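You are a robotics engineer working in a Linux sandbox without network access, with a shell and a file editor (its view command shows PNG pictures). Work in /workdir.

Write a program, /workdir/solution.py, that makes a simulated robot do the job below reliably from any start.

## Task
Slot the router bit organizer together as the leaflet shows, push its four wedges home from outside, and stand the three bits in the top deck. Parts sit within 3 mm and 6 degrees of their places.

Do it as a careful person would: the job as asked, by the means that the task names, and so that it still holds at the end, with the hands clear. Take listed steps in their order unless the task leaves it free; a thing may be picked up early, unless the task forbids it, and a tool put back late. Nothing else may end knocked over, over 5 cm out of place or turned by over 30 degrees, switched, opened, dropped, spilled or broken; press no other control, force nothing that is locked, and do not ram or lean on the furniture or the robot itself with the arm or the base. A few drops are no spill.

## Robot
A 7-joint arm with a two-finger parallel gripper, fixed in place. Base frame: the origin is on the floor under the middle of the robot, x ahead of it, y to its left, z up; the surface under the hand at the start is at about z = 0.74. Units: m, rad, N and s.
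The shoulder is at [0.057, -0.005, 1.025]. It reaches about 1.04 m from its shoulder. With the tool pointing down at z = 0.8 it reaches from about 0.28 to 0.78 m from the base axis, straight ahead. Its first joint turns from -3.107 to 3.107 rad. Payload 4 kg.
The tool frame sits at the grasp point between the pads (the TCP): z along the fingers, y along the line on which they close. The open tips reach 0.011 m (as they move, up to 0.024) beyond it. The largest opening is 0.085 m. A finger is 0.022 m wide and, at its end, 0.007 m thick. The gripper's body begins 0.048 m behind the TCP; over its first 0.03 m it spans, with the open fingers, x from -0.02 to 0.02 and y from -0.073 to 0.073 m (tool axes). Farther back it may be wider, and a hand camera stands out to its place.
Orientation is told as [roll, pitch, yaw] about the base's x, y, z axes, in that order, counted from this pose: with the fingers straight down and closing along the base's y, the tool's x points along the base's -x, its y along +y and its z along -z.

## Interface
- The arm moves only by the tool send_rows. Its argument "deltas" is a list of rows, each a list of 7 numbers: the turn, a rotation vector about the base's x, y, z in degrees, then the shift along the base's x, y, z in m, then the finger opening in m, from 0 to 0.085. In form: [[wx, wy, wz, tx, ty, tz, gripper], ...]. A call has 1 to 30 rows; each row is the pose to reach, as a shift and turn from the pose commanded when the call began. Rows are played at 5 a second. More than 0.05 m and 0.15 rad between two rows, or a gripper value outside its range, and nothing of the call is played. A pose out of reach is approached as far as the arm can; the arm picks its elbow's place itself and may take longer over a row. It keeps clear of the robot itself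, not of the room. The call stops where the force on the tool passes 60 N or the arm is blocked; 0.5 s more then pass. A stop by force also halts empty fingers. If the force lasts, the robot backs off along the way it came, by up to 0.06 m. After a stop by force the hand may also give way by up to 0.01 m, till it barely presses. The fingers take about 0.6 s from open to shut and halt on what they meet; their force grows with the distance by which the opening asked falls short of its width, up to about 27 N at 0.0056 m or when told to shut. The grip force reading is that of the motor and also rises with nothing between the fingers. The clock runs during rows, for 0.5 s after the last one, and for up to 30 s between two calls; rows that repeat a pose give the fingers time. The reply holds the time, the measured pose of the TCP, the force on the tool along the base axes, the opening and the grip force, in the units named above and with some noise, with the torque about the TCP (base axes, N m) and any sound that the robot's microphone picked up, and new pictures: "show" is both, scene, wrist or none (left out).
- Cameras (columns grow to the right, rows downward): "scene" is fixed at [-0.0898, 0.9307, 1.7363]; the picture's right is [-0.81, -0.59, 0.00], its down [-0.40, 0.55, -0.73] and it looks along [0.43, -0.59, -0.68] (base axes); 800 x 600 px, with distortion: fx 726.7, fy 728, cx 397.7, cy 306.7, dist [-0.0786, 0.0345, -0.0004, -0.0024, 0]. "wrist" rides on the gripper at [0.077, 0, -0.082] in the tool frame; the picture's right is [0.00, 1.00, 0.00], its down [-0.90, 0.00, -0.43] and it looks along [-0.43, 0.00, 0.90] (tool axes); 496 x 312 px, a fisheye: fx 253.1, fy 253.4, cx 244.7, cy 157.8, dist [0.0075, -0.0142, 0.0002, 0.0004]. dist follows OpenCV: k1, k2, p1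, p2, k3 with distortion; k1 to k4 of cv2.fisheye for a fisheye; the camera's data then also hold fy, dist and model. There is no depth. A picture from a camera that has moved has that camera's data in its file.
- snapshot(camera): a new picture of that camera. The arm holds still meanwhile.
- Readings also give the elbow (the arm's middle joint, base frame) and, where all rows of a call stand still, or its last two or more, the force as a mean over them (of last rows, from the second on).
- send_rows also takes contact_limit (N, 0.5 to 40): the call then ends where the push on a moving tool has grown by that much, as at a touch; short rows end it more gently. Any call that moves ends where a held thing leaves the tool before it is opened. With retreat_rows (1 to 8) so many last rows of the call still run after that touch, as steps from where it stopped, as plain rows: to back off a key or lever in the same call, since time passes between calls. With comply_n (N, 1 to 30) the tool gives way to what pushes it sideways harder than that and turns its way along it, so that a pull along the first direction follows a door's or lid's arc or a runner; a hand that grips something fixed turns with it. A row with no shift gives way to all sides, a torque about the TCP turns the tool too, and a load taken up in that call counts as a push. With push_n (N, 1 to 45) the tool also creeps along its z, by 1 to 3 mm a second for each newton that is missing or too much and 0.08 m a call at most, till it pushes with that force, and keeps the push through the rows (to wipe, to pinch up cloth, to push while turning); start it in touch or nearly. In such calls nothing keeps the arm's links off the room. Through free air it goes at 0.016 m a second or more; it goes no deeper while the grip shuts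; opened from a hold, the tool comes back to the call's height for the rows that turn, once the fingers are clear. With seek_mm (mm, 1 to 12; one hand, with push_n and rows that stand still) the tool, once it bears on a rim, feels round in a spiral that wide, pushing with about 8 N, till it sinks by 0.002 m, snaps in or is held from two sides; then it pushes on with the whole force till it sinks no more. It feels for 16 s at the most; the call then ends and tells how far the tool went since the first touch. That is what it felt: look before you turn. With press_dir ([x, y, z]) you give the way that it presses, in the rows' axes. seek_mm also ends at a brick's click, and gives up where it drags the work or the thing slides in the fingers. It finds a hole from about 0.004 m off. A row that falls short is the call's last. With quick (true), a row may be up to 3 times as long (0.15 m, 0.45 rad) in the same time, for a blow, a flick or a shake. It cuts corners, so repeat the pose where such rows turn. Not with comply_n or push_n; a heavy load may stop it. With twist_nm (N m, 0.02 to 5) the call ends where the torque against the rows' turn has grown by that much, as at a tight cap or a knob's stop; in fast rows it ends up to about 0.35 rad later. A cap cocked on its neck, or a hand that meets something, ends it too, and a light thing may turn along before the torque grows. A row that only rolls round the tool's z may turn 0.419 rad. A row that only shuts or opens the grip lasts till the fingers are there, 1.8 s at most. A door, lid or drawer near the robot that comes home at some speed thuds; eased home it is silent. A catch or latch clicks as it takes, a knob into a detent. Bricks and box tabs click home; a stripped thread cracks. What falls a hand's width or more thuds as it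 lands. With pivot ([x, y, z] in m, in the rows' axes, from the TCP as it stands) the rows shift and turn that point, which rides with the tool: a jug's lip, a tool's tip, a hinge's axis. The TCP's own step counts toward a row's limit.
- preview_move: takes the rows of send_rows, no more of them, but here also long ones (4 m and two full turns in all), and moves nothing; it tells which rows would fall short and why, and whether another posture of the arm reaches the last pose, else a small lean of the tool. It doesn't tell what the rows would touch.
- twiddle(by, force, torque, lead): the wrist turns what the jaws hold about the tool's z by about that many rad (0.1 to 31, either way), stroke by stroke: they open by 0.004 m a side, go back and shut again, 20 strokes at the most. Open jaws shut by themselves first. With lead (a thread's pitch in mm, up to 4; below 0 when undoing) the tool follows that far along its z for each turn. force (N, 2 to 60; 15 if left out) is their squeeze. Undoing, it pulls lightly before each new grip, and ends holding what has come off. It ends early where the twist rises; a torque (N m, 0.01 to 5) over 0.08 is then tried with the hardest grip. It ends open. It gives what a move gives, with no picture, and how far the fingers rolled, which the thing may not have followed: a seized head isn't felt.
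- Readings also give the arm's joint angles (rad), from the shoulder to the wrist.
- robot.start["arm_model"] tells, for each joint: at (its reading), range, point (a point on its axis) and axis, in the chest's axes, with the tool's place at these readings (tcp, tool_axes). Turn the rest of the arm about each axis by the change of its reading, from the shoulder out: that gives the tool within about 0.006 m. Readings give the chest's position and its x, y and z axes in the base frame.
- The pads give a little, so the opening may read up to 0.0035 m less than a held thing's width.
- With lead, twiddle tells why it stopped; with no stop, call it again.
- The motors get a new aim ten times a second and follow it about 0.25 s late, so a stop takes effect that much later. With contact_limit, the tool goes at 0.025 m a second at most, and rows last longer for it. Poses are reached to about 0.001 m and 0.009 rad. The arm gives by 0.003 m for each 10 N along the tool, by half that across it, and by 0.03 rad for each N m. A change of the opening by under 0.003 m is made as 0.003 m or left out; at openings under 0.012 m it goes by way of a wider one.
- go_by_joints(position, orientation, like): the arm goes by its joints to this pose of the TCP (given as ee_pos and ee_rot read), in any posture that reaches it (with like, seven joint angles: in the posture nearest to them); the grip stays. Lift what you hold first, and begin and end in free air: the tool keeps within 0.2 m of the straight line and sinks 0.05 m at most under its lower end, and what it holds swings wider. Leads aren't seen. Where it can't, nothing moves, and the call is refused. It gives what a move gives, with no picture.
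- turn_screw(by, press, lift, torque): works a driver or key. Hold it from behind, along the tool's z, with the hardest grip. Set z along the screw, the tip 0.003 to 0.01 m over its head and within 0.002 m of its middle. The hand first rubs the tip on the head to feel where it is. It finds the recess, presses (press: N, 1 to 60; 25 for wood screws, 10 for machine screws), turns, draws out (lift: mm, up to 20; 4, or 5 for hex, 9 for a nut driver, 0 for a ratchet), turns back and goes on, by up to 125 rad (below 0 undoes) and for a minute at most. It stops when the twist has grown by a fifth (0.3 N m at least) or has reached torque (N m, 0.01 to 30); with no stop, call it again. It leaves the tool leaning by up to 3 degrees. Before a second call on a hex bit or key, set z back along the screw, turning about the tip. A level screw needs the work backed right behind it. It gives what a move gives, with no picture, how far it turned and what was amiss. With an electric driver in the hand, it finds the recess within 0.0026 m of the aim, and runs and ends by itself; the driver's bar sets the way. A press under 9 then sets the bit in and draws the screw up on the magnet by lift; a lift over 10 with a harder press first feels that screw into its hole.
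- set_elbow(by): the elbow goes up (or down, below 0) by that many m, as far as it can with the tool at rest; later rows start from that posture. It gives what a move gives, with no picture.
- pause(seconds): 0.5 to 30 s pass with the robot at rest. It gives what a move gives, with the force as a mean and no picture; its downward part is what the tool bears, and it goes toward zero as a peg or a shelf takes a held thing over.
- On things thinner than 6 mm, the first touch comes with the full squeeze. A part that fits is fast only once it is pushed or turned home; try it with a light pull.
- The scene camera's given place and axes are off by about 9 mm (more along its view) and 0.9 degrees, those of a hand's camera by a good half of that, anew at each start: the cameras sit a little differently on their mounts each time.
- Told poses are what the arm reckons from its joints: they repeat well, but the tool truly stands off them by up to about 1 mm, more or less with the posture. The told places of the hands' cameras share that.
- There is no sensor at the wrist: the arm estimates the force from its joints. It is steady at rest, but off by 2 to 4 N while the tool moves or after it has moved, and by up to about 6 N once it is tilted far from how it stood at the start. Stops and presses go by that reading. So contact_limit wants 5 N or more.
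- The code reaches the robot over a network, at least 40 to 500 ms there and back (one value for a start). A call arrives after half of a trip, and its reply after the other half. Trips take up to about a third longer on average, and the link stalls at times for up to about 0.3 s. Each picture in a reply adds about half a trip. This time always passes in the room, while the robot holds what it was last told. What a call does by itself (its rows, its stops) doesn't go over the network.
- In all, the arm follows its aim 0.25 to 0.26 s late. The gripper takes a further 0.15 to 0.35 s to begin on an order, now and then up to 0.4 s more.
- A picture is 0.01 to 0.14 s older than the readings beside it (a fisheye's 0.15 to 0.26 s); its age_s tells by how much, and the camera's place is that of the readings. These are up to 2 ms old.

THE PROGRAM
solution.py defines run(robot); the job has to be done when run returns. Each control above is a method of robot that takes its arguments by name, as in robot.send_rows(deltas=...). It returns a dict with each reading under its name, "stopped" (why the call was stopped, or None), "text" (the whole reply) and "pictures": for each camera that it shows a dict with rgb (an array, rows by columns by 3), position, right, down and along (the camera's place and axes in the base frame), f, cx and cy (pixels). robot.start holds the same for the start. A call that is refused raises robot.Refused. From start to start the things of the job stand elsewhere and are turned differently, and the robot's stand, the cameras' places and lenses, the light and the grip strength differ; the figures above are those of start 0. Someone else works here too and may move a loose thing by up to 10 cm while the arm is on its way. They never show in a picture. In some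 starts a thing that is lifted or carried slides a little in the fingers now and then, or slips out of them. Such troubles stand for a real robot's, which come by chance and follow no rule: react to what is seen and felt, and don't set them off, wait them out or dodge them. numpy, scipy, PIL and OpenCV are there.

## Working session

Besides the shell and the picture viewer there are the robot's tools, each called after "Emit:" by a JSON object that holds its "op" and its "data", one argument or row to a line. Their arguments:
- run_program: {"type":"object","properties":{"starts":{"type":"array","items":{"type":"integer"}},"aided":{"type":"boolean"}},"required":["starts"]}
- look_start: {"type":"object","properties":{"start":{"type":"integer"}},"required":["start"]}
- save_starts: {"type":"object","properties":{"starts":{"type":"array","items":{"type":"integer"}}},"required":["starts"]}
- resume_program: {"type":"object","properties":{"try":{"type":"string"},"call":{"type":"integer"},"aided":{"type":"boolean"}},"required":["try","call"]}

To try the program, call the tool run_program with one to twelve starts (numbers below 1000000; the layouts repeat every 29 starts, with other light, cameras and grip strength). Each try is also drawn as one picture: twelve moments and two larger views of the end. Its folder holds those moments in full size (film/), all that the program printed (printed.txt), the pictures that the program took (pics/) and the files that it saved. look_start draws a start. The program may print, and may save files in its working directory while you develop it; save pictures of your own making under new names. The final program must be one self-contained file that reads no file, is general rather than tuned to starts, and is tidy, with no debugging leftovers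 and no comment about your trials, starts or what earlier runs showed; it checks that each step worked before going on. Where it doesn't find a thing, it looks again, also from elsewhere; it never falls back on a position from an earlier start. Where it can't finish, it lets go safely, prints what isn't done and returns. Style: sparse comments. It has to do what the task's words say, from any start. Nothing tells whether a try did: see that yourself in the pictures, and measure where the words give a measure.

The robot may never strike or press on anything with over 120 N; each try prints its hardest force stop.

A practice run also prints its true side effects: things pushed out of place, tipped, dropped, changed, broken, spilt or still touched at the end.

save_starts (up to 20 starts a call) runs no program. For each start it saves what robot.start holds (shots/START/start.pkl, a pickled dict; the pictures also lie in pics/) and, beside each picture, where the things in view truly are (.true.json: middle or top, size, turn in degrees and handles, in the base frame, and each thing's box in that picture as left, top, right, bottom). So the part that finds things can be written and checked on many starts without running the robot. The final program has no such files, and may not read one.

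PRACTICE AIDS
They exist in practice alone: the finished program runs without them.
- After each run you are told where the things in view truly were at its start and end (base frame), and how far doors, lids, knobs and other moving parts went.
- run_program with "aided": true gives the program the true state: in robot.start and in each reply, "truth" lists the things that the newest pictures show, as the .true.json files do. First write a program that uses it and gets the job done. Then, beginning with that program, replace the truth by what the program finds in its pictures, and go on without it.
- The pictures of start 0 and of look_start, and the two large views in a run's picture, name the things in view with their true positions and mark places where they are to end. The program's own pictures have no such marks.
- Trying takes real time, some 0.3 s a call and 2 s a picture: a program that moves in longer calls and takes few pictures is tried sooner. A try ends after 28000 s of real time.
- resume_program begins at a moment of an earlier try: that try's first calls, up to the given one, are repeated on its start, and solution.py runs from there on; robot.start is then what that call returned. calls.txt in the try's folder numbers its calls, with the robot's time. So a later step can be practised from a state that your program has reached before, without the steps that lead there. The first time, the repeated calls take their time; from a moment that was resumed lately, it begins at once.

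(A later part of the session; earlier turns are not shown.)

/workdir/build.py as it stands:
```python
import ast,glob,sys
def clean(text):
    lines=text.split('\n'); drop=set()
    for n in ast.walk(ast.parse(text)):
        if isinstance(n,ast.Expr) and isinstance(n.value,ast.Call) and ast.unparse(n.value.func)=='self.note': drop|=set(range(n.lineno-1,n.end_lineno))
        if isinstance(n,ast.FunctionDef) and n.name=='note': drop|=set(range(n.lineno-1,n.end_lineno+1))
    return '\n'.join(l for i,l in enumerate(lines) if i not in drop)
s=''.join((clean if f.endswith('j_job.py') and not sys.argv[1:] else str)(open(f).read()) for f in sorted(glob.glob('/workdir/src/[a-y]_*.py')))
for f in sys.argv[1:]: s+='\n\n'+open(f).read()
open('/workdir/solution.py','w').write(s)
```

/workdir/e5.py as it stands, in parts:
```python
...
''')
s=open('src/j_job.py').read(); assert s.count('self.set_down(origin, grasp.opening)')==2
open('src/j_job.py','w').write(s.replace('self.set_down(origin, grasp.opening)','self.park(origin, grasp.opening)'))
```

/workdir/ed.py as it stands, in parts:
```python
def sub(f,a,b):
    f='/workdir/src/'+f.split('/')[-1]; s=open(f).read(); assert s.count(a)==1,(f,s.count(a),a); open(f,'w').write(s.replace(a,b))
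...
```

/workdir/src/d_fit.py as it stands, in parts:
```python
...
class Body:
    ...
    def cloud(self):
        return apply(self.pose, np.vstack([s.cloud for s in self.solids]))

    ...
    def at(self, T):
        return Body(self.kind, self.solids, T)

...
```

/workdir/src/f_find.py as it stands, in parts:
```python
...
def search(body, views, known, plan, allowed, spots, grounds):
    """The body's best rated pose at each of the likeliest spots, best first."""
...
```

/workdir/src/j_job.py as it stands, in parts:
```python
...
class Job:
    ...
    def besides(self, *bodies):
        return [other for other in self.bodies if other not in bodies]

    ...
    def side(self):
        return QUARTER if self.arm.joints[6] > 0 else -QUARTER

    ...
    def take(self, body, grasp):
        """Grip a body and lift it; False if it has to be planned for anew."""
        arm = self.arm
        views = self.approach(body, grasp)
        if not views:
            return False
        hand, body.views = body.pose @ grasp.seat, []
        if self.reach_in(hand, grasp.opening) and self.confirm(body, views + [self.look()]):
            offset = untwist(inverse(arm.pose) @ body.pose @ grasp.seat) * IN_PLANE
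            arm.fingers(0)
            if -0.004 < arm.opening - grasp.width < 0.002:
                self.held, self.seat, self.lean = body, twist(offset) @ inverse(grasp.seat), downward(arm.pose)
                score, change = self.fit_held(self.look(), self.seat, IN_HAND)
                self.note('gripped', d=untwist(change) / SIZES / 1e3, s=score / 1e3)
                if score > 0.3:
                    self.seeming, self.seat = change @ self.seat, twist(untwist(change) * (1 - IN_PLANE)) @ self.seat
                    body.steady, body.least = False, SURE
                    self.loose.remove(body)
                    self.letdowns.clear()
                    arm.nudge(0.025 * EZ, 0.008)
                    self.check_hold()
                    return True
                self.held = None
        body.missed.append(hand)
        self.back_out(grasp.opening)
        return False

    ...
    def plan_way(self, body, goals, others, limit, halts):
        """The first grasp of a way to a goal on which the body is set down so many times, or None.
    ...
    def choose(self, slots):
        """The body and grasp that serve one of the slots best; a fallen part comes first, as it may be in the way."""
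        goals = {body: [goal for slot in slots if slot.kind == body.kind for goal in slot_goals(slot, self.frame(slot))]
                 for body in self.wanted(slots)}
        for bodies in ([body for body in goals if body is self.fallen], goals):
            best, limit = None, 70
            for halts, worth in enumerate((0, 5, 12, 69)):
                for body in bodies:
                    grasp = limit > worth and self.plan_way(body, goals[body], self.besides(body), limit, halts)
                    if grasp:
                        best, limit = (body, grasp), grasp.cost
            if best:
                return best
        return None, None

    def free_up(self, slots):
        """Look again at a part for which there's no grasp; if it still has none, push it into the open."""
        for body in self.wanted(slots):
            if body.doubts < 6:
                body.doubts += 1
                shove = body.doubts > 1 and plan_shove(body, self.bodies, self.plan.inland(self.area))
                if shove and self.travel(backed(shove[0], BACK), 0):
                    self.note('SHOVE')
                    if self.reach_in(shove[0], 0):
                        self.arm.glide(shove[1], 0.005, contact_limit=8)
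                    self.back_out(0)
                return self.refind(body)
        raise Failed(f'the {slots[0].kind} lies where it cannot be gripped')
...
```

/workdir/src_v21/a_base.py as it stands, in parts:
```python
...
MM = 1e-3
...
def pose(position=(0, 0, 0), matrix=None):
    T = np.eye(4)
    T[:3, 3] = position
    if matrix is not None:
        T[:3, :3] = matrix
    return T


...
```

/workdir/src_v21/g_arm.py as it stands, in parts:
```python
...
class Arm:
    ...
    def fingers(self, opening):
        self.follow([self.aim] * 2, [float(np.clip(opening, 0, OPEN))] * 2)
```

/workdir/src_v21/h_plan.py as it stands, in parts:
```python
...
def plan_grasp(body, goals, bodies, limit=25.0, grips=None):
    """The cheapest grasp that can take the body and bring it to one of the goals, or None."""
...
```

```bash
cd /workdir && ls runs/034_start133 && sed -n 280,292p runs/034_start133/calls.txt | cut -c1-260 && sed -n 308,316p runs/034_start133/calls.txt | cut -c1-260; cat src/h_plan.py
```

```text
calls.txt
dev.pkl
film
film.png
log.txt
pics
printed.txt
solution.py
280 554.0 s snapshot
281 556.0 s send_rows
282 557.7 s send_rows
283 559.9 s send_rows
284 560.1 s snapshot
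285 562.1 s send_rows
286 564.0 s send_rows
287 565.9 s send_rows
288 574.0 s send_rows
289 574.9 s send_rows
290 577.6 s send_rows
291 580.5 s go_by_joints
292 583.2 s send_rows
308 616.7 s send_rows
309 619.0 s send_rows
310 619.2 s snapshot
311 621.4 s send_rows
312 623.1 s send_rows
313 624.9 s send_rows
314 632.5 s send_rows
315 635.2 s send_rows
316 638.4 s go_by_joints


# ---------------------------------------------------------------- planning grasps and ways

def either_way(centres, axis, width, cost, depth=8):
    return [(centre, axis * sign, width, depth, cost) for centre in centres for sign in (1, -1)]


# Pad centre, closing axis, width, how far the tips may pass the centre (mm), and a cost.
GRIPS = {
    'cheek': either_way([(0, 8, 58)], EX, 12, 0, 12) + either_way([(0, -22, 26), (0, 40, 56)], EX, 12, 2, 12)
    + either_way([(0, 31.5, 56)], EY, 60, 1) + either_way([(0, 31, 84), (0, -28.4, 52)], EY, 26, 2)
    + either_way([(0, y, 35) for y in (9, 55)], EZ, 70, 2)
    + either_way([(0, y, -4) for y in (-32, 32)], EY, 24, 4),
    'rail': [((-28, 0, 22), EY, 12, 12, 0), ((28, 0, 22), -EY, 12, 12, 0)]
    + either_way([(x, 0, 22) for x in (-48, 0, 48)], EY, 12, 1.2, 12)
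    + either_way([(x, 0, 20) for x in (-90, 90)], EY, 12, 5, 12)
    + either_way([(x, 0, z) for x in (-90.75, 90.75) for z in (3, -2.5, -5.5)], EX, 18.5, 5)
    + either_way([(x, 0, 17.5) for x in (-40, 0, 40)], EZ, 35, 1)
    + either_way([(x, 0, 17.5) for x in (-93, -58, -20, 20, 58, 93)], EZ, 35, 4),
    'deck': either_way([(0, 0, 6)], EY, 46, 0) + either_way([(x, 0, 6) for x in (-21, 21)], EY, 46, 0.6)
    + either_way([(x, 0, 6) for x in (-50, 50)], EY, 46, 3) + either_way([(x, 0, 6) for x in (-92, 92)], EY, 46, 6)
    + either_way([(x, y, 6) for x in (-94, -21, 21, 94) for y in (-10, 10)], EZ, 12, 4)
    + either_way([(x, 0, 6) for x in (-92.75, 92.75)], EX, 22.5, 6),
    'wedge': either_way([(17.5, 0, 10)], EY, 12, 0) + either_way([(x, 0, 10) for x in (13, 21)], EY, 12, 0.8)
    + either_way([(13, 0, z) for z in (8, 11, 14)], EX, 18, 2, 3.5) + either_way([(13, 0, 10)], EZ, 20, 2)
    + either_way([(x, 0, 4.5) for x in (-18, -8, 2)], EY, 12, 5) + either_way([(0, 0, 4)], EX, 43.2, 5),
}
# How a part may be laid down between two grips; a wedge settles on its head's end from a slant.
LAYINGS = {'cheek': [turn(EY, QUARTER), turn(EY, -QUARTER)], 'rail': ON_SIDES,
           'wedge': [*ON_SIDES, turn(EY, QUARTER), turn(EY, 108 * DEG)]}
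# A deck on edge can't be turned flat in one grip, so it's let go at a slant from which it tips over.
STANDINGS = {'deck': [UPRIGHT, *(turn(EX, angle * DEG) for angle in (-115, -65, 65, 115))]}
BACK = 0.05


def grips_of(body):
    """A bit is taken by its head, unless it stands on it; if it lies, so that a leaning pad's corner meets the head."""
    if body.kind not in BITS:
        return GRIPS[body.kind]
    width = dict(zip(BITS, (25, 19, 16)))[body.kind]
    if abs(body.pose[2, 2]) < 0.7:
        grips, length = [], body.high[2] / MM
        places = (28, width, 0), (14, 8, 2), (3, 8, 4)
        for roll, (height, across, cost) in itertools.product(range(-32, 33, 8), places):
            grips += either_way([(0, 0, height)], rotation(EZ * roll * DEG) @ EX, across, cost + abs(roll) / 8)
        return grips + either_way([(0, 0, length / 2)], EZ, length, 5)
    height, width = (35, width) if body.pose[2, 2] > 0 else (12, 8)
    return [((0, 0, height), rotation(EZ * a * DEG) @ EX, width, 8, 0) for a in range(0, 360, 15)]


def backed(T, distance):
    return T @ shift(z=-distance)


def box_gap(points, boxes, far):
    gap = far
    for low, high in boxes:
        near = points[(points[:, 2] > low[2] - gap) & (points[:, 2] < high[2] + gap)]
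        if len(near):
            gap = min(gap, np.sqrt((np.maximum(np.maximum(low - near, near - high), 0) ** 2).sum(1).min()))
    return gap


class Room:
    """The bench and the bodies on it, as obstacles."""

    def __init__(self, bodies):
        self.clouds = [body.cloud for body in bodies]
        self.bounds = np.array([(cloud.min(0), cloud.max(0)) for cloud in self.clouds]).reshape(-1, 2, 3)

    def gap(self, T, boxes, far):
        """Clearance, up to far, of boxes in the frame T."""
        corners = apply(T, boxes[:, CORNERS, [0, 1, 2]])
        low, high = corners.min(1)[:, None] - far, corners.max(1)[:, None] + far
        near = ((low < self.bounds[:, 1]) & (high > self.bounds[:, 0])).all(-1)
        gap = min(far, corners[..., 2].min() - TABLE)
        for k in np.nonzero(near.any(0))[0]:
            if gap > 0:
                gap = box_gap(apply(inverse(T), self.clouds[k]), boxes[near[:, k]], gap)
        return gap

    def hand_gap(self, poses, opening, gap=3 * MM):
        boxes = gripper(opening)
        for T in poses:
            gap = self.gap(T, boxes, gap) if gap > 0 else gap
        return gap


class Goal:
    """Where a part is to end, and the straight way by which it gets there."""

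    def __init__(self, T, way=-EZ, travel=0.0, seat=None, slot=None):
        self.pose, self.way, self.travel, self.seat, self.slot = T, way, travel, seat, slot

    def before(self, distance):
        return pose(-self.way * (self.travel + distance)) @ self.pose

    def miss(self, body):
        """How far a body is off the way to this goal, and how far short of it."""
        short = (apply(self.pose, (body.low + body.high) / 2) - body.middle) @ self.way
        return moved(self.before(short - self.travel), body.pose, body), short


class Grasp:
    """`seat` is the hand's pose in the part's frame."""

    def __init__(self, seat, width, opening, release, goal, cost):
        self.seat, self.width, self.opening, self.release = seat, width, opening, release
        self.goal, self.cost = goal, cost


def lean_cost(rise):
    return (np.arccos(np.clip(-rise, -1, 1)) / (25 * DEG)) ** 2


def candidates(body, goals, grips):
    """Grasps that come from above both where the body is and at a goal, cheapest first."""
    found = []
    R = body.pose[:3, :3]
    own = apply(inverse(body.pose), body.cloud)
    lowest = (own @ R[2]).min()
    grounds = [(own @ g.pose[2, :3]).min() if g.seat is None else g.seat for g in goals]
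    for centre, y, width, depth, cost in grips:
        if abs(R[2] @ y) > 0.7:
            continue
        centre, width, depth = np.array(centre) * MM, width * MM, depth * MM
        sides = own[np.abs((own - centre) @ y) > width / 2 - 2 * MM] - centre
        axis = np.eye(3)[np.abs(y).argmin()]
        square = min((s * e for e in (axis, np.cross(y, axis)) for s in (1, -1)), key=lambda e: e @ R[2])
        for lean in np.arange(-60, 61, 7.5):
            z = rotation(y * lean * DEG) @ square
            x = np.cross(y, z)
            faces = sides[np.abs(sides @ x) < 11 * MM] @ z

            def room(up, ground):
                corner = 11 * MM * abs(x @ up) + max(2.5 * MM, 1.2 * MM + (width / 2 + 0.011) * abs(y @ up))
                return min(depth, (centre @ up - ground - corner) / max(-z @ up, 0.1))

            for goal, ground in zip(goals, grounds):
                up = goal.pose[2, :3]
                if max(z @ up, z @ R[2]) > -0.45 or abs(y @ up) > (0.3 if up[2] > 0.5 else 0.55):
                    continue
                # A wedge is best guided with the camera over the organizer.
                blind = 0.5 * (x @ goal.pose[:3, :3].T @ goal.way < 0 and goal.way[2] > -0.5)
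                price = cost + blind + lean_cost(z @ R[2]) + lean_cost(z @ up) * (3 if goal.slot else 1)
                leeway = 0 if goal.slot or body.kind in BITS else 3 * MM
                for less in (0, 3 * MM):
                    reach = min(room(R[2], lowest), room(up, ground)) - less
                    lack = max(0, 1.2 * MM - reach - 11 * MM * abs(x @ R[2]))
                    if lack <= leeway and reach > faces.min(initial=1) + 4 * MM:
                        seat = pose(centre + z * (reach - tip_reach(width)), np.c_[x, y, z])
                        found.append((price + 60 * (depth - reach) + 200 * less + 2000 * lack, seat, width, goal))
    return sorted(found, key=lambda entry: entry[0])


def reach_cost(poses):
    margin = min(posture(T)[1] for T in poses)
    return np.inf if margin < 0.05 else 12 * max(0, 0.45 - margin) ** 2


def opening_cost(room, poses, width, plays):
    """The best opening for fingers that come or go along the poses, with its cost."""
    best = np.inf, 0
    for play in plays:
        opening = min(width + 2 * play, OPEN)
        gap = room.hand_gap(poses, opening)
        if gap > 0.8 * MM:
            best = min(best, (max(2.4 * MM / gap - 1, 0) + 0.1 * (plays[0] - play) / MM, opening))
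        if gap > 2.0 * MM:
            break
    return best


def plan_grasp(body, goals, bodies, limit=25.0, grips=None):
    """The cheapest grasp that can take the body and bring it to one of the goals, or None."""
    here, there = Room(bodies), Room([other for other in bodies if other is not body])
    best, known = None, {}

    def judge(room, T, width, plays, passed):
        key = room is here, (T + 0.123).round(4).tobytes()
        if key not in known:
            poses = [backed(T, d) for d in (0, 0.012, 0.027, BACK)] + passed
            cost = reach_cost([T, *poses[3:], shift(z=0.025) @ poses[-1]])
            extra, opening = opening_cost(room, poses, width, np.array(plays) * MM) if cost < limit else (0, 0)
            known[key] = cost + extra, opening, posture(T)[0][6]
        return known[key]

    for price, seat, width, goal in candidates(body, goals, grips or grips_of(body)):
        if price >= limit:
            break
        start = body.pose @ seat
        price += 3 * sum(np.abs(start - missed)[:3].max(0) @ [1, 1, 1, 30] < 0.5 for missed in body.missed)
        taking, opening, roll = judge(here, start, width, (9, 6, 4, 2.2), [start])
        if price + taking < limit:
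            passed = [goal.before(d) @ seat for d in (0, 0.015)]
            leaving, release, end_roll = judge(there, goal.pose @ seat, width, (6, 4, 2.2), passed)
            price += taking + leaving + 0.04 * abs(roll - end_roll)
            if price < limit:
                best, limit = Grasp(seat, width, opening, release, goal, price), price
    return best


def plan_shove(body, bodies, inland):
    """Two hand poses between which the shut fingers push the body into the open, or None."""
    others = [other for other in bodies if other is not body]
    room, rest = Room(bodies), Room(others)
    cloud, middle, things = body.cloud, body.middle, np.vstack(rest.clouds)
    things = things[things[:, 2] > cloud[:, 2].min() + 4 * MM]
    solid, plan = cKDTree(things), cKDTree(things[:, :2])
    spare, moves = min(solid.query(cloud)[0].min() - MM, 3 * MM), []
    for angle in np.arange(24) * np.pi / 12:
        way = rotation(EZ * angle) @ EX
        for length in np.arange(1, 14) * 0.01:
            if solid.query(cloud + way * length, distance_upper_bound=0.01)[0].min() < spare:
                break
            end = (middle + way * length)[:2]
            remote = max(abs(np.linalg.norm(end) - 0.55) - 0.1, body.radius + 0.03 - inland(end), 0)
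            if length > 0.035:
                moves.append((0.2 * length + remote - min(plan.query(end)[0], 0.09), angle, length))
    for _, angle, length in sorted(moves)[:60]:
        way = rotation(EZ * angle) @ EX
        behind = middle + way * (((cloud - middle) @ way).min() - 0.018)
        for lean, side, spin in itertools.product((0, 18 * DEG, 32 * DEG), *[np.arange(4) * QUARTER] * 2):
            R = rotation(rotation(EZ * (angle + side)) @ EX * lean) @ hand_pose(behind, angle + spin + QUARTER)[:3, :3]
            tip = np.r_[behind[:2], cloud[:, 2].min() + 2.5 * MM + 11 * MM * np.sin(lean)]
            start = backed(pose(tip, R), tip_reach(0))
            end = pose(way * (length + 0.008)) @ start
            down, across, up = (between(A, B, 0.015) for A, B in
                                ((backed(start, BACK), start), (start, end), (end, backed(end, BACK))))
            if (reach_cost([down[0], start, end, up[-1]]) < 2 and room.hand_gap(down, 0) > 1.5 * MM
                    and rest.hand_gap(across + up, 0) > 1.5 * MM):
                return start, end
    return None


def slot_goals(slot, frame):
    return [Goal(frame @ slot.place @ S, frame[:3, :3] @ slot.way, slot.travel,
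                 slot.seat if S[2, 2] > 0 else None, slot) for S in SYMMETRIES.get(slot.kind, [np.eye(4)])]


def reachable(c):
    """The polar pose, drawn in as far as the arm's reach asks."""
    c = c.copy()
    while c[1] > 0.45 and posture(unpolar(c))[1] < 0.12:
        c[1] -= 0.01
    return c


def aloft(T):
    """A pose like this one, high enough over the bench for a move by the joints, which strays from the straight way."""
    c = polar(T, posture(T)[0][6])
    poses = [unpolar(reachable(np.r_[c[0], np.clip(c[1], 0.4, 0.56), max(c[2], 1.02), share * c[3:5], c[5]]))
             for share in (1, 0.7, 0.4, 0)]
    return next((high for high in poses if posture(high)[1] > 0.11), poses[-1])


def routes(a, b):
    yield [a, b]
    for height in (0.86, 0.92, 0.98, 1.06):
        ends = [reachable(np.r_[c[:2], max(c[2], height), c[3:]]) for c in (a, b)]
        yield [a, *ends, b]
        for radius in (0.52, 0.62, 0.42):
            yield [a, ends[0], *(reachable(np.r_[c[0], radius, c[2], 0, 0, c[5]]) for c in ends), ends[1], b]


def plan_route(room, start, roll, end, opening, load=None, inland=None):
    """Row poses from start to end that keep the hand clear of the room.

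    A load, posed in the tool frame, is kept clear too, and over the bench; inland gives a point's way to its edge.
    """
    boxes, wanted = gripper(opening), 0.03

    def gap(T):
        hand = room.gap(T, boxes, wanted)
        return min(hand, room.gap(T @ load.pose, np.array([[load.low, load.high]]), wanted)) if load else hand

    def margin(poses):
        return min(0.12, *(inland(apply(T, load.middle)) for T in poses)) if load else 0

    spares = [(T[:3, 3], gap(T) - MM) for T in (start, end)]
    best = -np.inf, None
    for stops in routes(polar(start, roll), polar(end, posture(end)[0][6])):
        poses = [T for a, b in zip(stops, stops[1:]) for T in sweep(a, b, 0.35)]
        joints, rooms = zip(*map(posture, [start] + poses + [end]))
        score = 0.08 * (margin([start, *poses, end]) - margin([start, end]))
        if min(rooms) < min(0.02, rooms[0], rooms[-1]) or np.abs(np.diff(joints[1:], axis=0)).max(initial=0) > 1:
            score = -0.02
        for T in poses[::-1]:
            if score > best[0]:
                need = min(wanted, *(spare + 0.3 * np.linalg.norm(T[:3, 3] - p) for p, spare in spares))
                free = gap(T)
                score = min(score, free - need - (0.03 if free < min(MM, need) else 0))
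        if score > best[0]:
            best = score, stops
        if score > -MM:
            break
    return [T for a, b in zip(best[1], best[1][1:]) for T in sweep(a, b)]
```

```bash
cd /workdir && cat src/e_parts.py && cat hook.py | head -120
```

```text
# ---------------------------------------------------------------- the kit (mm)

TABLE = 0.74
CHEEK_X, RAIL_Y = 75.0, -52.75
POSTS = [(-28.4, 36.0), (31.0, 70.0)]


def peg(middle, width, foot, end):
    """Outline of a chamfered tenon or post, from its foot round its end and back."""
    side = np.sign(end - foot)
    half = [(width / 2, foot), (width / 2, end - 2 * side), (width / 2 - 2, end)]
    return [(middle + side * y, z) for y, z in half] + [(middle - side * y, z) for y, z in half[::-1]]


def notch(middle, edge, depth):
    side = np.sign(edge - depth)
    return [(middle + side * y, z) for y, z in [(6.5, edge), (6.5, depth), (-6.5, depth), (-6.5, edge)]]


SHANK = Turned([(0, 0), (4, 0), (4, 28), (0, 28)])
SHAPES = {
    'floor': [Prism(rectangle(0, 0, 218, 148, 8),
                    [rectangle(x, y, 13, 25) for x in (-CHEEK_X, CHEEK_X) for y in (-32, 32)], (0, 1, 2), -12, 0)],
    'cheek': [Prism([(-69.5, 0), *peg(-32, 24, 0, -11), *peg(32, 24, 0, -11), (61.5, 0), (61.5, 70),
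                     *peg(31, 26, 70, 100), (1.6, 70), (1.6, 36), *peg(-28.4, 26, 36, 66), *notch(RAIL_Y, 36, 18),
                     (-69.5, 36)], [rectangle(y, z + 16.2, 13, 9.8) for y, z in POSTS], (1, 2, 0), -6, 6)],
    'rail': [Prism([(-100, 0), *notch(-CHEEK_X, 0, 17.5), *notch(CHEEK_X, 0, 17.5), (100, 0), (100, 35), (-100, 35)],
                   [], (0, 2, 1), -6, 6)],
    'deck': [Prism(rectangle(0, 0, 208, 46, 5), [rectangle(x, 0, 13, 27) for x in (-CHEEK_X, CHEEK_X)]
                   + [circle(x, 0, 4.5) for x in (-42, 0, 42)], (0, 1, 2), 0, 12)],
    'wedge': [Prism([(-21.6, 0), (21.6, 0), (21.6, 20), (4.3, 20), (4.3, 8.8), (-8, 8.7), (-21.6, 5.8)],
                    [], (0, 2, 1), -5.8, 5.8, spacing=2)],
    'red bit': [SHANK, Turned([(0, 27.8), (12.5, 27.8), (12.5, 44), (0, 44)])],
    'yellow bit': [SHANK, Turned([(0, 27.5), (9.4, 27.5), (9.4, 40.4), (1, 50), (0, 50)])],
    'blue bit': [SHANK, Turned([(0, 27.5), (7.9, 27.5), (7.9, 44), (7.3, 46.8), (5.6, 49.4), (3, 51), (0, 51.6)])],
    'rack': [Prism(rectangle(0, 0, 110, 181), [rectangle(x, 0, 14, 90) for x in (-30, 30)],
                   (0, 1, 2), 0, 14, spacing=4)],
    'block': [Prism(rectangle(0, 0, 166, 32), [], (0, 1, 2), 0, 30, spacing=4)],
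    'leaflet': [Prism([(-96, 2), (54, 2), (54, 264)], [], (1, 2, 0), -210, 210, spacing=8)],
}


def part(kind, T=None, least=SURE):
    return Body(kind, SHAPES[kind], T, least)


BITS = ['red bit', 'yellow bit', 'blue bit']
HALF_TURNS = [np.eye(4), turn(EZ, np.pi)]
SYMMETRIES = {'rail': HALF_TURNS, 'deck': HALF_TURNS + [T @ shift(z=12 * MM) @ turn(EX, np.pi) for T in HALF_TURNS],
              **{bit: [turn(EZ, a * DEG) for a in range(0, 360, 15)] for bit in BITS}}


class Slot:
    """A part's place on the floor plate, the way it goes in and the parts it bears on.

    `rims` tells how far short of its place the part can be caught, and how it must then be swayed (x, y, yaw).
    """

    def __init__(self, name, kind, position, rims, parents=(), yaw=0.0, way=-EZ, seat=0.0, left=0.0):
        self.name, self.kind, self.parents = name, kind, parents
        self.place = flat(*np.array(position) * MM, yaw)
        self.rims = [(depth * MM, np.array(axes)) for depth, *axes in rims]
        self.way, self.travel, self.seat = np.array(way, float), self.rims[0][0], seat * MM
        self.left, self.body = left * MM, None


def leaflet_steps():
    """The slots in the leaflet's order; those of one step may go in any order."""
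    cheeks = [Slot(f'{side} cheek', 'cheek', (x, 0, 0), [(11, EX)])
              for side, x in (('left', -CHEEK_X), ('right', CHEEK_X))]
    rail = Slot('rail', 'rail', (0, RAIL_Y, 0.5), [(35.5, EX), (18, EY, 11 * EZ)], cheeks)
    levels = list(zip(('lower', 'top'), POSTS))
    decks = [Slot(f'{level} deck', 'deck', (0, y, z), [(30, EX)], cheeks) for level, (y, z) in levels]
    wedges = [[Slot(f'{level} wedge of the {cheek.name}', 'wedge', (side * (CHEEK_X + 2), y, z + 12), [(26, EY)],
                    [cheek], yaw=(side < 0) * np.pi, way=-side * EX, left=15) for cheek, side in zip(cheeks, (-1, 1))]
              for level, (y, z) in levels]
    bits = [Slot(kind, kind, (x, POSTS[1][0], POSTS[1][1] + 12 - 28), [(28, EX, EY), (6, EX)], decks[1:], seat=28)
            for kind, x in zip(BITS, (-42, 0, 42))]
    return [cheeks, [rail], decks[:1], decks[1:], *wedges, bits]
import pickle, time, traceback, base64, zlib
_log = open('log.txt', 'w'); _looks = []; _states = []
np.set_printoptions(precision=2, suppress=True, linewidth=200)
def _six(v): return np.round(np.r_[np.array(v[:3]) * 1e3, np.array(v[3:6]) / DEG], 2)
_S = dict(clock=0, calls=0, job=None)
def _say(*a): print('%.0f c%d p%d' % (_S['clock'], _S['calls'], len(_looks)), *a, file=_log, flush=True)
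def _state(j):
    return dict(mount=j.mount.tolist(), colour=j.colour.tolist(), floor=j.floor.pose.tolist() if j.floor else None, loose=[(b.kind, b.pose.tolist()) for b in j.loose],
                scenery=[(b.kind, b.pose.tolist()) for b in j.scenery], slots=[s.body.pose.tolist() if s.body else None for s in j.slots],
                held=(j.held.kind, j.seat.tolist()) if j.held else None, aim=j.arm.aim.tolist(), grip=j.arm.grip, calls=_S['calls'], fallen=bool(j.loose and j.fallen is j.loose[-1]),
                area=None if j.area is None else (j.plan.xy[0, 0].tolist(), j.plan.xy[-1, -1].tolist(), *[base64.b64encode(zlib.compress(m.tobytes())).decode() for m in (j.area, j.bare)]))
def _restore(j, s):
    j.mount[:] = s['mount']; j.colour = np.array(s['colour']); j.floor = part('floor', np.array(s['floor']))
    j.loose = [part(k, np.array(T)) for k, T in s['loose']]; j.scenery = [part(k, np.array(T)) for k, T in s['scenery']]
    for sl, T in zip(j.slots, s['slots']): sl.body = None if T is None else part(sl.kind, np.array(T))
    j.fallen = j.loose[-1] if s.get('fallen') else None
    j.arm.aim = np.array(s['aim']); j.arm.grip = s['grip']; _S['calls'] = s['calls']
    if s['held']: j.held = part(s['held'][0]); j.seat = np.array(s['held'][1]); j.check_hold()
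    j.plan = Plan(s['area'][0], np.array(s['area'][1]) + .002, .004); j.area, j.bare = [np.frombuffer(zlib.decompress(base64.b64decode(m)), bool).reshape(j.plan.xy.shape[:2]) for m in s['area'][2:]]
class _Robot:
    def __init__(self, r): self._r = r; self.start = r.start; self.Refused = r.Refused
    def __getattr__(self, n):
        def f(**k):
            try: r = getattr(self._r, n)(**k)
            except self.Refused as e: _say('REFUSED', n, str(e)[:200]); raise
            _S['calls'] += 1; _S['clock'] = r.get('clock', _S['clock']); _S['reply'] = r
            if 'truth' in r: _S['truth'] = r['truth']
            if n == 'go_by_joints': _say('  jump', np.array(r['joint angles']))
            t = r.get('text', '')
            if r.get('stopped'): _say('  STOP', str(r['stopped'])[:90], 'F', np.array(r['force']))
            for l in t.split('\n'):
                if any(w in l for w in ('sound', 'short', 'click', 'thud')): _say('  TEXT', l[:200])
            return r
        return f
def _wrap(cls, name, before=None, after=None):
    if not hasattr(cls, name): return
    f = getattr(cls, name)
    def g(self, *a, **k):
        x = before(self, *a, **k) if before else None
        r = f(self, *a, **k)
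        if after: after(self, x, r, *a, **k)
        return r
    setattr(cls, name, g)
_fits = []
_wrap(Fit, '_judge', after=lambda f, x, r: _fits.append(f) or _fits.__delitem__(slice(0, -4)))
_wrap(Job, 'look', after=lambda j, x, v: _looks.append(dict(_state(j), area=None, hand=v.hand, truth=_S.get('truth'), opening=j.arm.opening, clock=_S['clock'])))
_wrap(Job, 'audit', lambda j: _say('AUDIT'))
def _fill0(j, slots, *a): _states.append(_state(j)); _say('FILL', len(_states) - 1, [s.name for s in slots])
_wrap(Job, 'fill', _fill0)
def _take0(j, b, g, *a):
    T = b.pose @ g.seat; _say(' take', b.kind, (b.middle * 1e3).round(), 'cost %.1f lean %.0f open %.0f/%.0f' % (g.cost, np.arccos(-T[2, 2]) / DEG, g.opening * 1e3, g.release * 1e3), 'seat', (g.seat[:3, 3] * 1e3).round(1), '->', g.goal.slot.name if g.goal.slot else 'aside')
_wrap(Job, 'take', _take0, lambda j, x, r, *a: _say(' took', r, 'opening %.1f' % (j.arm.opening * 1e3)))
_wrap(Job, 'confirm', lambda j, b, *a, **k: b.pose.copy(), lambda j, x, r, b, *a, **k: _say('  confirm', r, _six(untwist(inverse(x) @ b.pose)) if b.kind not in BITS else (b.pose - x)[:3, 3] * 1e3, 'z %.1f' % (b.cloud[:, 2].min() * 1e3)))
#_wrap(Job, 'watch_hold', lambda j, *a: j.seat.copy(), lambda j, x, r, *a: _say('  hold', r, _six(untwist(j.seat @ inverse(x))), _fits[-1].support))
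_wrap(Job, 'track', lambda j, *a, **k: j.floor.pose.copy(), lambda j, x, r, v, focus=(), *a, **k: _say('  track', r, _six(untwist(inverse(x) @ j.floor.pose)), *[_six(untwist(inverse(j.floor.pose @ s.place) @ s.body.pose)) for s in focus if s.body]))
_wrap(Job, 'refind', after=lambda j, x, r, b, *a, **k: _say('  refind', b.kind, r, (b.middle * 1e3).round(), b.pose[2, :3]))
_wrap(Job, 'travel', after=lambda j, x, r, T, *a, **k: (not r) and _say('  TRAVEL FAILED', T[:3, 3]))
_wrap(Job, 'survey', after=lambda j, x, r: _say('survey', _six(j.mount), [b.kind for b in j.bodies]))
Job.note = lambda j, *a, **k: _say('  ', *a, *['%s %s' % (n, np.round(np.array(v) * 1e3, 2)) for n, v in k.items()], 'F', np.array(_S.get('reply', {}).get('force', 0)))
_run = run
def run(robot):
    t0 = time.time()
    try:
        if 'RESUME' in globals():
            Job.survey = lambda j: _restore(j, RESUME)
            robot.start.setdefault('pictures', {})
            if 'scene' not in robot.start['pictures']: robot.start['pictures']['scene'] = robot.snapshot(camera='scene')['pictures']['scene']
        _run(_Robot(robot))
    except Exception:
        _say(traceback.format_exc()); print(traceback.format_exc()[-200:])
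    _say('END real %.0f cpu %.0f' % (time.time() - t0, time.process_time()))
    pickle.dump(dict(looks=_looks, states=_states), open('dev.pkl', 'wb'))
```

```bash
cd /workdir && python rv.py 034_start133 "[91,92,93,98,99,100]" 3 1 raw; cat res.py; cat runs/034_start133/printed.txt | head
```

```text
import sys,pickle,os
D=pickle.load(open(f'runs/{sys.argv[1]}/dev.pkl','rb')); s=D['states'][int(sys.argv[2])]
open('resume_state.py','w').write('RESUME = '+repr(s)+'\n')
os.system('python build.py resume_state.py hook.py '+' '.join(sys.argv[3:])); print('call',s['calls'])
The organizer is built and the bits stand in it.
```

View /workdir/v/a.jpg

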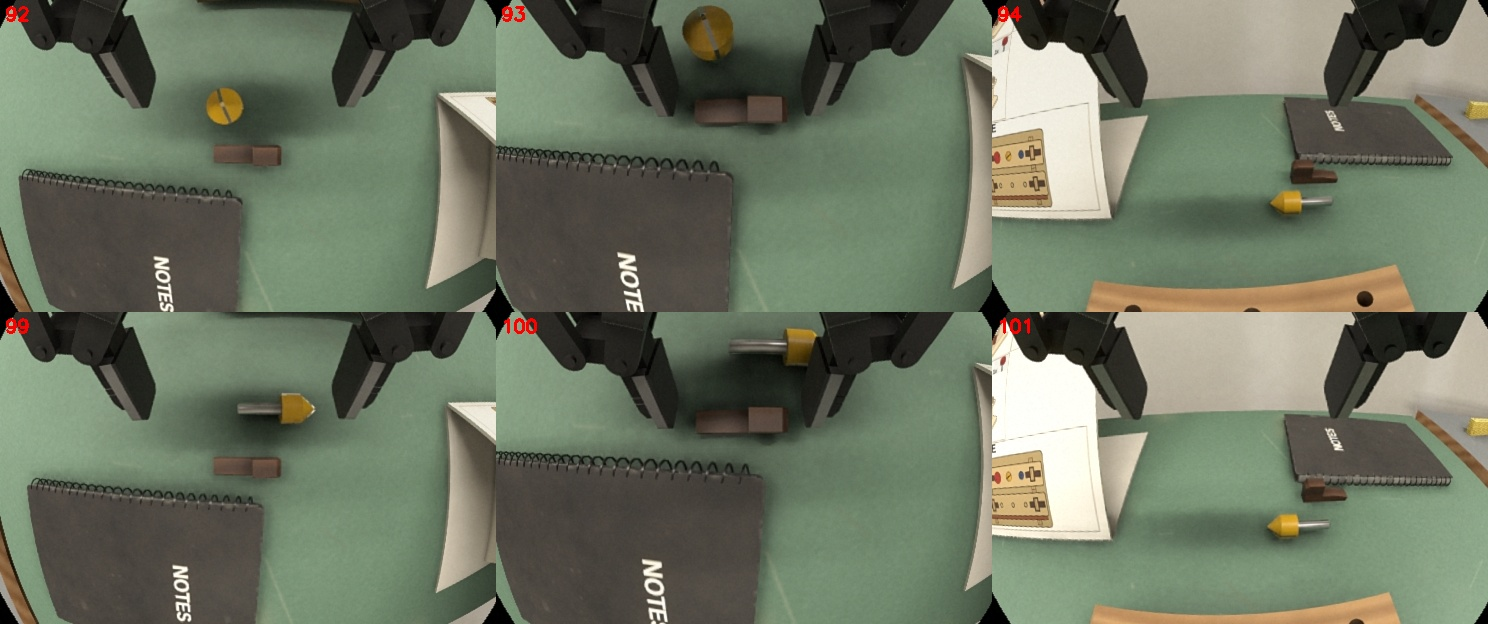

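```bash
cd /workdir && python - <<'E'
import glob,re,collections
S=collections.defaultdict(lambda:[0,0,[]])
for f in sorted(glob.glob('runs/0[23]*/log.txt')):
    L=open(f).read().split('\n'); cur=None; conf=[]
    for l in L:
        m=re.search(r' take (.+?) \[.*lean (\d+) open (\d+)/(\d+) seat \[(.*?)\]',l)
        if m: cur=m; conf=[]; g=False
        if cur and 'confirm' in l: conf.append('True' in l)
        if cur and 'gripped' in l: g=True
        if cur and ' took ' in l:
            ok='True' in l
            if ok or (len(conf)>=3 and all(conf)):
                k=(cur[1],int(cur[3])//5*5,int(cur[2])//15*15)
                S[k][0 if ok else 1]+=1
                if not ok: S[k][2].append(f[5:17]+(' fit' if g else ''))
            cur=None
for k in sorted(S):
    if S[k][1] or k[0]=='wedge': print(k,S[k])
print(sum(v[0] for v in S.values()),sum(v[1] for v in S.values()))
E
```

```text
('cheek', 70, 15) [0, 4, ['024_start92/ fit', '024_start95/', '024_start95/ fit', '027_start100 fit']]
('rail', 20, 15) [1, 1, ['020_start69/ fit']]
('wedge', 15, 0) [7, 0, []]
('wedge', 20, 0) [8, 0, []]
('wedge', 20, 15) [2, 0, []]
('wedge', 25, 0) [1, 0, []]
('wedge', 30, 0) [238, 2, ['020_start74/ fit', '027_start106 fit']]
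('wedge', 30, 15) [2, 0, []]
('wedge', 30, 30) [1, 0, []]
('wedge', 30, 45) [3, 0, []]
('wedge', 30, 60) [2, 0, []]
('wedge', 35, 0) [16, 0, []]
('wedge', 35, 15) [4, 1, ['027_start104']]
('wedge', 35, 30) [12, 2, ['024_start92/', '024_start92/ fit']]
('wedge', 35, 45) [4, 0, []]
('wedge', 60, 0) [3, 1, ['020_start73/ fit']]
('wedge', 60, 30) [0, 2, ['034_start133', '034_start133']]
977 13
```

```bash
cd /workdir && cp -r src src_v22 && python - <<'E'
from ed import sub
sub('src/h_plan.py',"""        sides = own[np.abs((own - centre) @ y) > width / 2 - 2 * MM] - centre
""","""        sides = [own[(own - centre) @ out > width / 2 - 2 * MM] - centre for out in (y, -y)]
""")
sub('src/h_plan.py',"""            faces = sides[np.abs(sides @ x) < 11 * MM] @ z
""","""            faces = [(side[np.abs(side @ x) < 11 * MM] @ z).min(initial=1) for side in sides]
""")
sub('src/h_plan.py',"reach > faces.min(initial=1) + 4 * MM:","reach > max(min(faces) + 4 * MM, max(faces) + 2.5 * MM):")
sub('src/j_job.py',"""            arm.fingers(0)
            if -0.004 < arm.opening - grasp.width < 0.002:
""","""            arm.fingers(grasp.width - 0.014)
            if -0.004 < arm.opening - grasp.width < 0.002:
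                arm.grip = 0
""")
E
git diff --no-index src_v22 src | head -60; python build.py hook.py; cat > cg.py <<'E'
import glob,sys,numpy as np
def load(d):
    g={}; exec(''.join(open(f).read() for f in sorted(glob.glob(d+'/[a-y]_*.py'))),g); return g
A,B=load('src_v22'),load('src')
for kind in ('cheek','rail','deck','wedge','red bit','yellow bit','blue bit'):
    out=[]
    for name,R in (('up',np.eye(4)),('x+',A['turn'](A['EX'],np.pi/2)),('x-',A['turn'](A['EX'],-np.pi/2)),('y+',A['turn'](A['EY'],np.pi/2)),('y-',A['turn'](A['EY'],-np.pi/2)),('flip',A['turn'](A['EX'],np.pi))):
        n=[]
        for G in (A,B):
            b=G['part'](kind,R); b.pose=G['shift'](.5,0,.74-b.cloud[:,2].min())@b.pose
            goals=[G['Goal'](b.pose),G['Goal'](np.eye(4))]
            n.append(len(G['candidates'](b,goals,G['grips_of'](b))))
        out.append(f'{name} {n[0]}/{n[1]}')
    print(kind,*out,sep=' | ')
E
python cg.py
```

```text
cheek | up 1056/1056 | x+ 400/400 | x- 388/388 | y+ 420/414 | y- 420/414 | flip 544/544
rail | up 904/904 | x+ 716/716 | x- 716/716 | y+ 1132/1128 | y- 1132/1128 | flip 756/756
deck | up 992/992 | x+ 704/704 | x- 704/704 | y+ 1102/1102 | y- 1102/1102 | flip 496/496
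wedge | up 1020/952 | x+ 236/214 | x- 236/214 | y+ 406/406 | y- 508/508 | flip 656/656
red bit | up 1632/1632 | x+ 1446/1434 | x- 1446/1434 | y+ 68/64 | y- 68/64 | flip 816/816
yellow bit | up 1632/1632 | x+ 814/810 | x- 814/810 | y+ 32/32 | y- 32/32 | flip 816/816
blue bit | up 1632/1632 | x+ 508/508 | x- 508/508 | y+ 20/20 | y- 20/20 | flip 816/816bash: git: command not found
```

```bash
cd /workdir && cp src_v22/j_job.py src/j_job.py && diff -r src_v22 src; python res.py 034_start133 19
```

```text
diff -r src_v22/h_plan.py src/h_plan.py
128c128
<         sides = own[np.abs((own - centre) @ y) > width / 2 - 2 * MM] - centre
---
>         sides = [own[(own - centre) @ out > width / 2 - 2 * MM] - centre for out in (y, -y)]
134c134
<             faces = sides[np.abs(sides @ x) < 11 * MM] @ z
---
>             faces = [(side[np.abs(side @ x) < 11 * MM] @ z).min(initial=1) for side in sides]
151c151
<                     if lack <= leeway and reach > faces.min(initial=1) + 4 * MM:
---
>                     if lack <= leeway and reach > max(min(faces) + 4 * MM, max(faces) + 2.5 * MM):
call 276
```

Emit:
{"op": "resume_program", "data": {
  "try": "034_start133",
  "call": 276
}}

```text
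start 133: the program ran to its end; ended at 649 s after 38 calls; force stops 0; side effects: none; picture: runs/037_start133/film.png
truly, at the start (base frame, m): organizer floor middle [0.343, 0.507, 0.748], turned -47.0 degrees; stepped cheek middle [0.21, 0.627, 0.798], turned -45.0 degrees; stepped cheek middle [0.167, 0.669, 0.798], turned -45.0 degrees; notched rail middle [0.002, 0.722, 0.758], turned -72.0 degrees; drilled deck middle [0.535, 0.105, 0.746], turned -50.0 degrees; locking wedge middle [0.431, 0.576, 0.75], turned -37.0 degrees; locking wedge middle [0.42, 0.36, 0.752], turned 104.0 degrees; drilled deck middle [0.551, 0.208, 0.746], turned -43.0 degrees; locking wedge middle [0.566, 0.292, 0.75], turned 6.0 degrees; locking wedge middle [0.767, 0.421, 0.75], turned 134.0 degrees; red router bit middle [0.761, 0.176, 0.762], turned 27.0 degrees; yellow router bit middle [0.808, 0.364, 0.765], turned 38.0 degrees; blue router bit middle [0.677, 0.277, 0.766], turned 65.0 degrees
truly, at the end (base frame, m): organizer floor middle [0.343, 0.507, 0.748], turned -47.0 degrees; stepped cheek middle [0.289, 0.56, 0.799], turned -47.0 degrees; stepped cheek middle [0.392, 0.451, 0.799], turned -47.0 degrees; notched rail middle [0.306, 0.472, 0.772], turned -47.0 degrees; drilled deck middle [0.366, 0.529, 0.83], turned -47.0 degrees; locking wedge middle [0.419, 0.473, 0.846], turned -47.0 degrees; locking wedge middle [0.27, 0.544, 0.812], turned 133.0 degrees; drilled deck middle [0.323, 0.489, 0.796], turned -47.0 degrees; locking wedge middle [0.376, 0.432, 0.812], turned -47.0 degrees; locking wedge middle [0.822, 0.392, 0.75], turned 132.0 degrees; red router bit middle [0.761, 0.176, 0.762], turned 27.0 degrees; yellow router bit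 middle [0.808, 0.364, 0.765], turned 38.0 degrees; blue router bit middle [0.677, 0.277, 0.766], turned 65.0 degrees
Stopped: the wedge lies where it cannot be gripped.
Not done: top wedge of the left cheek, red bit, yellow bit, blue bit
```

```bash
cd /workdir && cat runs/037_start133/log.txt | cut -c1-200; python rv.py 037_start133 "[0,1,2]" 3 1
```

```text
0 c276 p0 FILL 0 ['top wedge of the left cheek']
557 c282 p3    trk s [0.74 0.74 2.  ] F 0
557 c282 p3   track True [-0.33 -0.05  0.09  0.07 -0.01  0.04]
557 c282 p3   refind wedge True [821. 392. 751.] [ 0.   -0.03  1.  ]
557 c282 p3 FILL 1 ['top wedge of the left cheek']
574 c288 p6    trk s [0.74 0.74 2.  ] F 0
574 c288 p6   track True [-0.06  0.22 -0.16 -0.01  0.01 -0.02]
574 c288 p6   refind wedge True [821. 392. 751.] [ 0.02 -0.03  1.  ]
574 c288 p6 FILL 2 ['top wedge of the left cheek']
590 c294 p9    trk s [0.76 0.76 2.  ] F 0
590 c294 p9   track True [-0.33  0.35  0.19  0.06 -0.02  0.02]
590 c294 p9   refind wedge True [821. 393. 751.] [ 0.02 -0.03  1.  ]
590 c294 p9 FILL 3 ['top wedge of the left cheek']
607 c300 p12    trk s [0.76 0.76 2.  ] F 0
607 c300 p12   track True [ 0.04 -0.26 -0.22 -0.01 -0.03 -0.04]
607 c300 p12   refind wedge True [821. 393. 751.] [ 0.02 -0.03  1.  ]
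607 c300 p12 FILL 4 ['top wedge of the left cheek']
624 c306 p15    trk s [0.75 0.75 2.  ] F 0
624 c306 p15   track True [ 0.1  -0.2  -0.04 -0.03  0.09  0.03]
624 c306 p15   refind wedge True [821. 392. 751.] [-0.   -0.04  1.  ]
624 c306 p15 FILL 5 ['top wedge of the left cheek']
640 c312 p18    trk s [0.74 0.74 2.  ] F 0
640 c312 p18   track True [ 0.06  0.03 -0.03  0.   -0.06 -0.04]
640 c312 p18   refind wedge True [821. 392. 750.] [-0.   -0.03  1.  ]
640 c312 p18 FILL 6 ['top wedge of the left cheek']
649 c313 p18 END real 160 cpu 43
```

View /workdir/v/a.jpg

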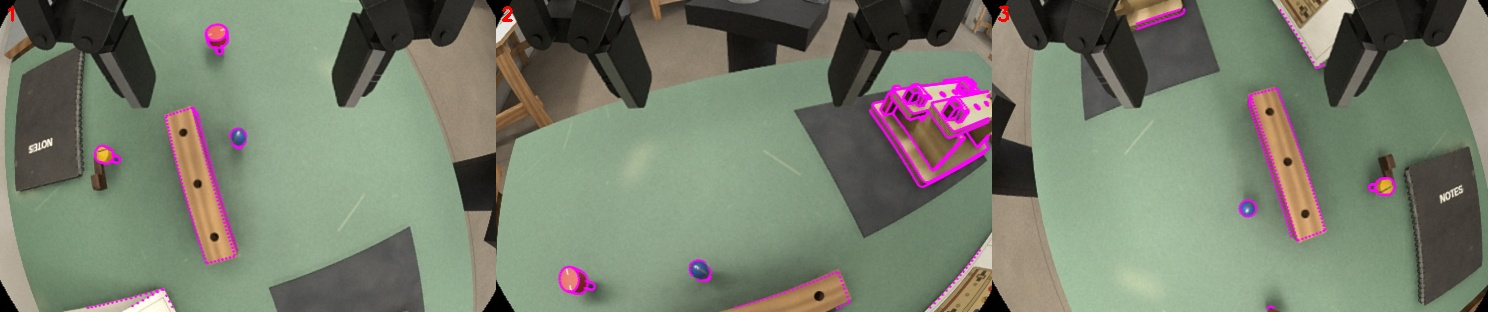

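```bash
cd /workdir && python - <<'E'
from ed import sub
sub('src/j_job.py',"""            if best:
                return best
        return None, None
""","""            if best:
                return best
        return self.hindrance(goals)

    def hindrance(self, goals):
        \"\"\"A loose part that keeps the hand from a wanted one, and the grasp that sets it aside.\"\"\"
        for body, other in itertools.product(goals, self.loose):
            if other is body or not body.doubts or cKDTree(other.cloud).query(body.cloud)[0].min() > 0.09:
                continue
            stops = [stop for stop in self.stops(other, self.besides(other), pose((0, 0, 0), other.pose[:3, :3]))
                     if np.linalg.norm(other.at(stop.pose).middle - body.middle) > 0.1 + other.radius]
            grasp = plan_grasp(other, stops, self.bodies)
            if grasp and any(self.plan_way(body, goals[body], self.besides(body, other), 70, n) for n in range(4)):
                return other, grasp
        return None, None
""")
E
python res.py 034_start133 19; grep -n "doubts" src/*.py
```

```text
call 276
src/d_fit.py:15:        self.views, self.missed, self.doubts, self.steady = [], [], 0, False
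src/j_job.py:711:            if other is body or not body.doubts or cKDTree(other.cloud).query(body.cloud)[0].min() > 0.09:
src/j_job.py:723:            if body.doubts < 6:
src/j_job.py:724:                body.doubts += 1
src/j_job.py:725:                shove = body.doubts > 1 and plan_shove(body, self.bodies, self.plan.inland(self.area))
```

Emit:
{"op": "resume_program", "data": {
  "try": "034_start133",
  "call": 276
}}

```text
start 133: the program ran to its end; ended at 658 s after 61 calls; force stops 0; side effects: none; picture: runs/038_start133/film.png
truly, at the start (base frame, m): organizer floor middle [0.343, 0.507, 0.748], turned -47.0 degrees; stepped cheek middle [0.21, 0.627, 0.798], turned -45.0 degrees; stepped cheek middle [0.167, 0.669, 0.798], turned -45.0 degrees; notched rail middle [0.002, 0.722, 0.758], turned -72.0 degrees; drilled deck middle [0.535, 0.105, 0.746], turned -50.0 degrees; locking wedge middle [0.431, 0.576, 0.75], turned -37.0 degrees; locking wedge middle [0.42, 0.36, 0.752], turned 104.0 degrees; drilled deck middle [0.551, 0.208, 0.746], turned -43.0 degrees; locking wedge middle [0.566, 0.292, 0.75], turned 6.0 degrees; locking wedge middle [0.767, 0.421, 0.75], turned 134.0 degrees; red router bit middle [0.761, 0.176, 0.762], turned 27.0 degrees; yellow router bit middle [0.808, 0.364, 0.765], turned 38.0 degrees; blue router bit middle [0.677, 0.277, 0.766], turned 65.0 degrees
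truly, at the end (base frame, m): organizer floor middle [0.343, 0.507, 0.748], turned -47.0 degrees; stepped cheek middle [0.29, 0.56, 0.799], turned -47.0 degrees; stepped cheek middle [0.392, 0.451, 0.799], turned -47.0 degrees; notched rail middle [0.306, 0.472, 0.772], turned -47.0 degrees; drilled deck middle [0.366, 0.529, 0.83], turned -47.0 degrees; locking wedge middle [0.419, 0.473, 0.846], turned -47.0 degrees; locking wedge middle [0.27, 0.545, 0.812], turned 133.0 degrees; drilled deck middle [0.323, 0.489, 0.796], turned -47.0 degrees; locking wedge middle [0.376, 0.432, 0.812], turned -47.0 degrees; locking wedge middle [0.305, 0.594, 0.846], turned 133.0 degrees; yellow router bit middle [0.577, 0.348, 0.765], turned 83.0 degrees; blue router bit middle [0.677, 0.277, 0.766], turned 65.0 degrees
Stopped: the top wedge of the left cheek would not go in.
Not done: top wedge of the left cheek, red bit, yellow bit, blue bit
```

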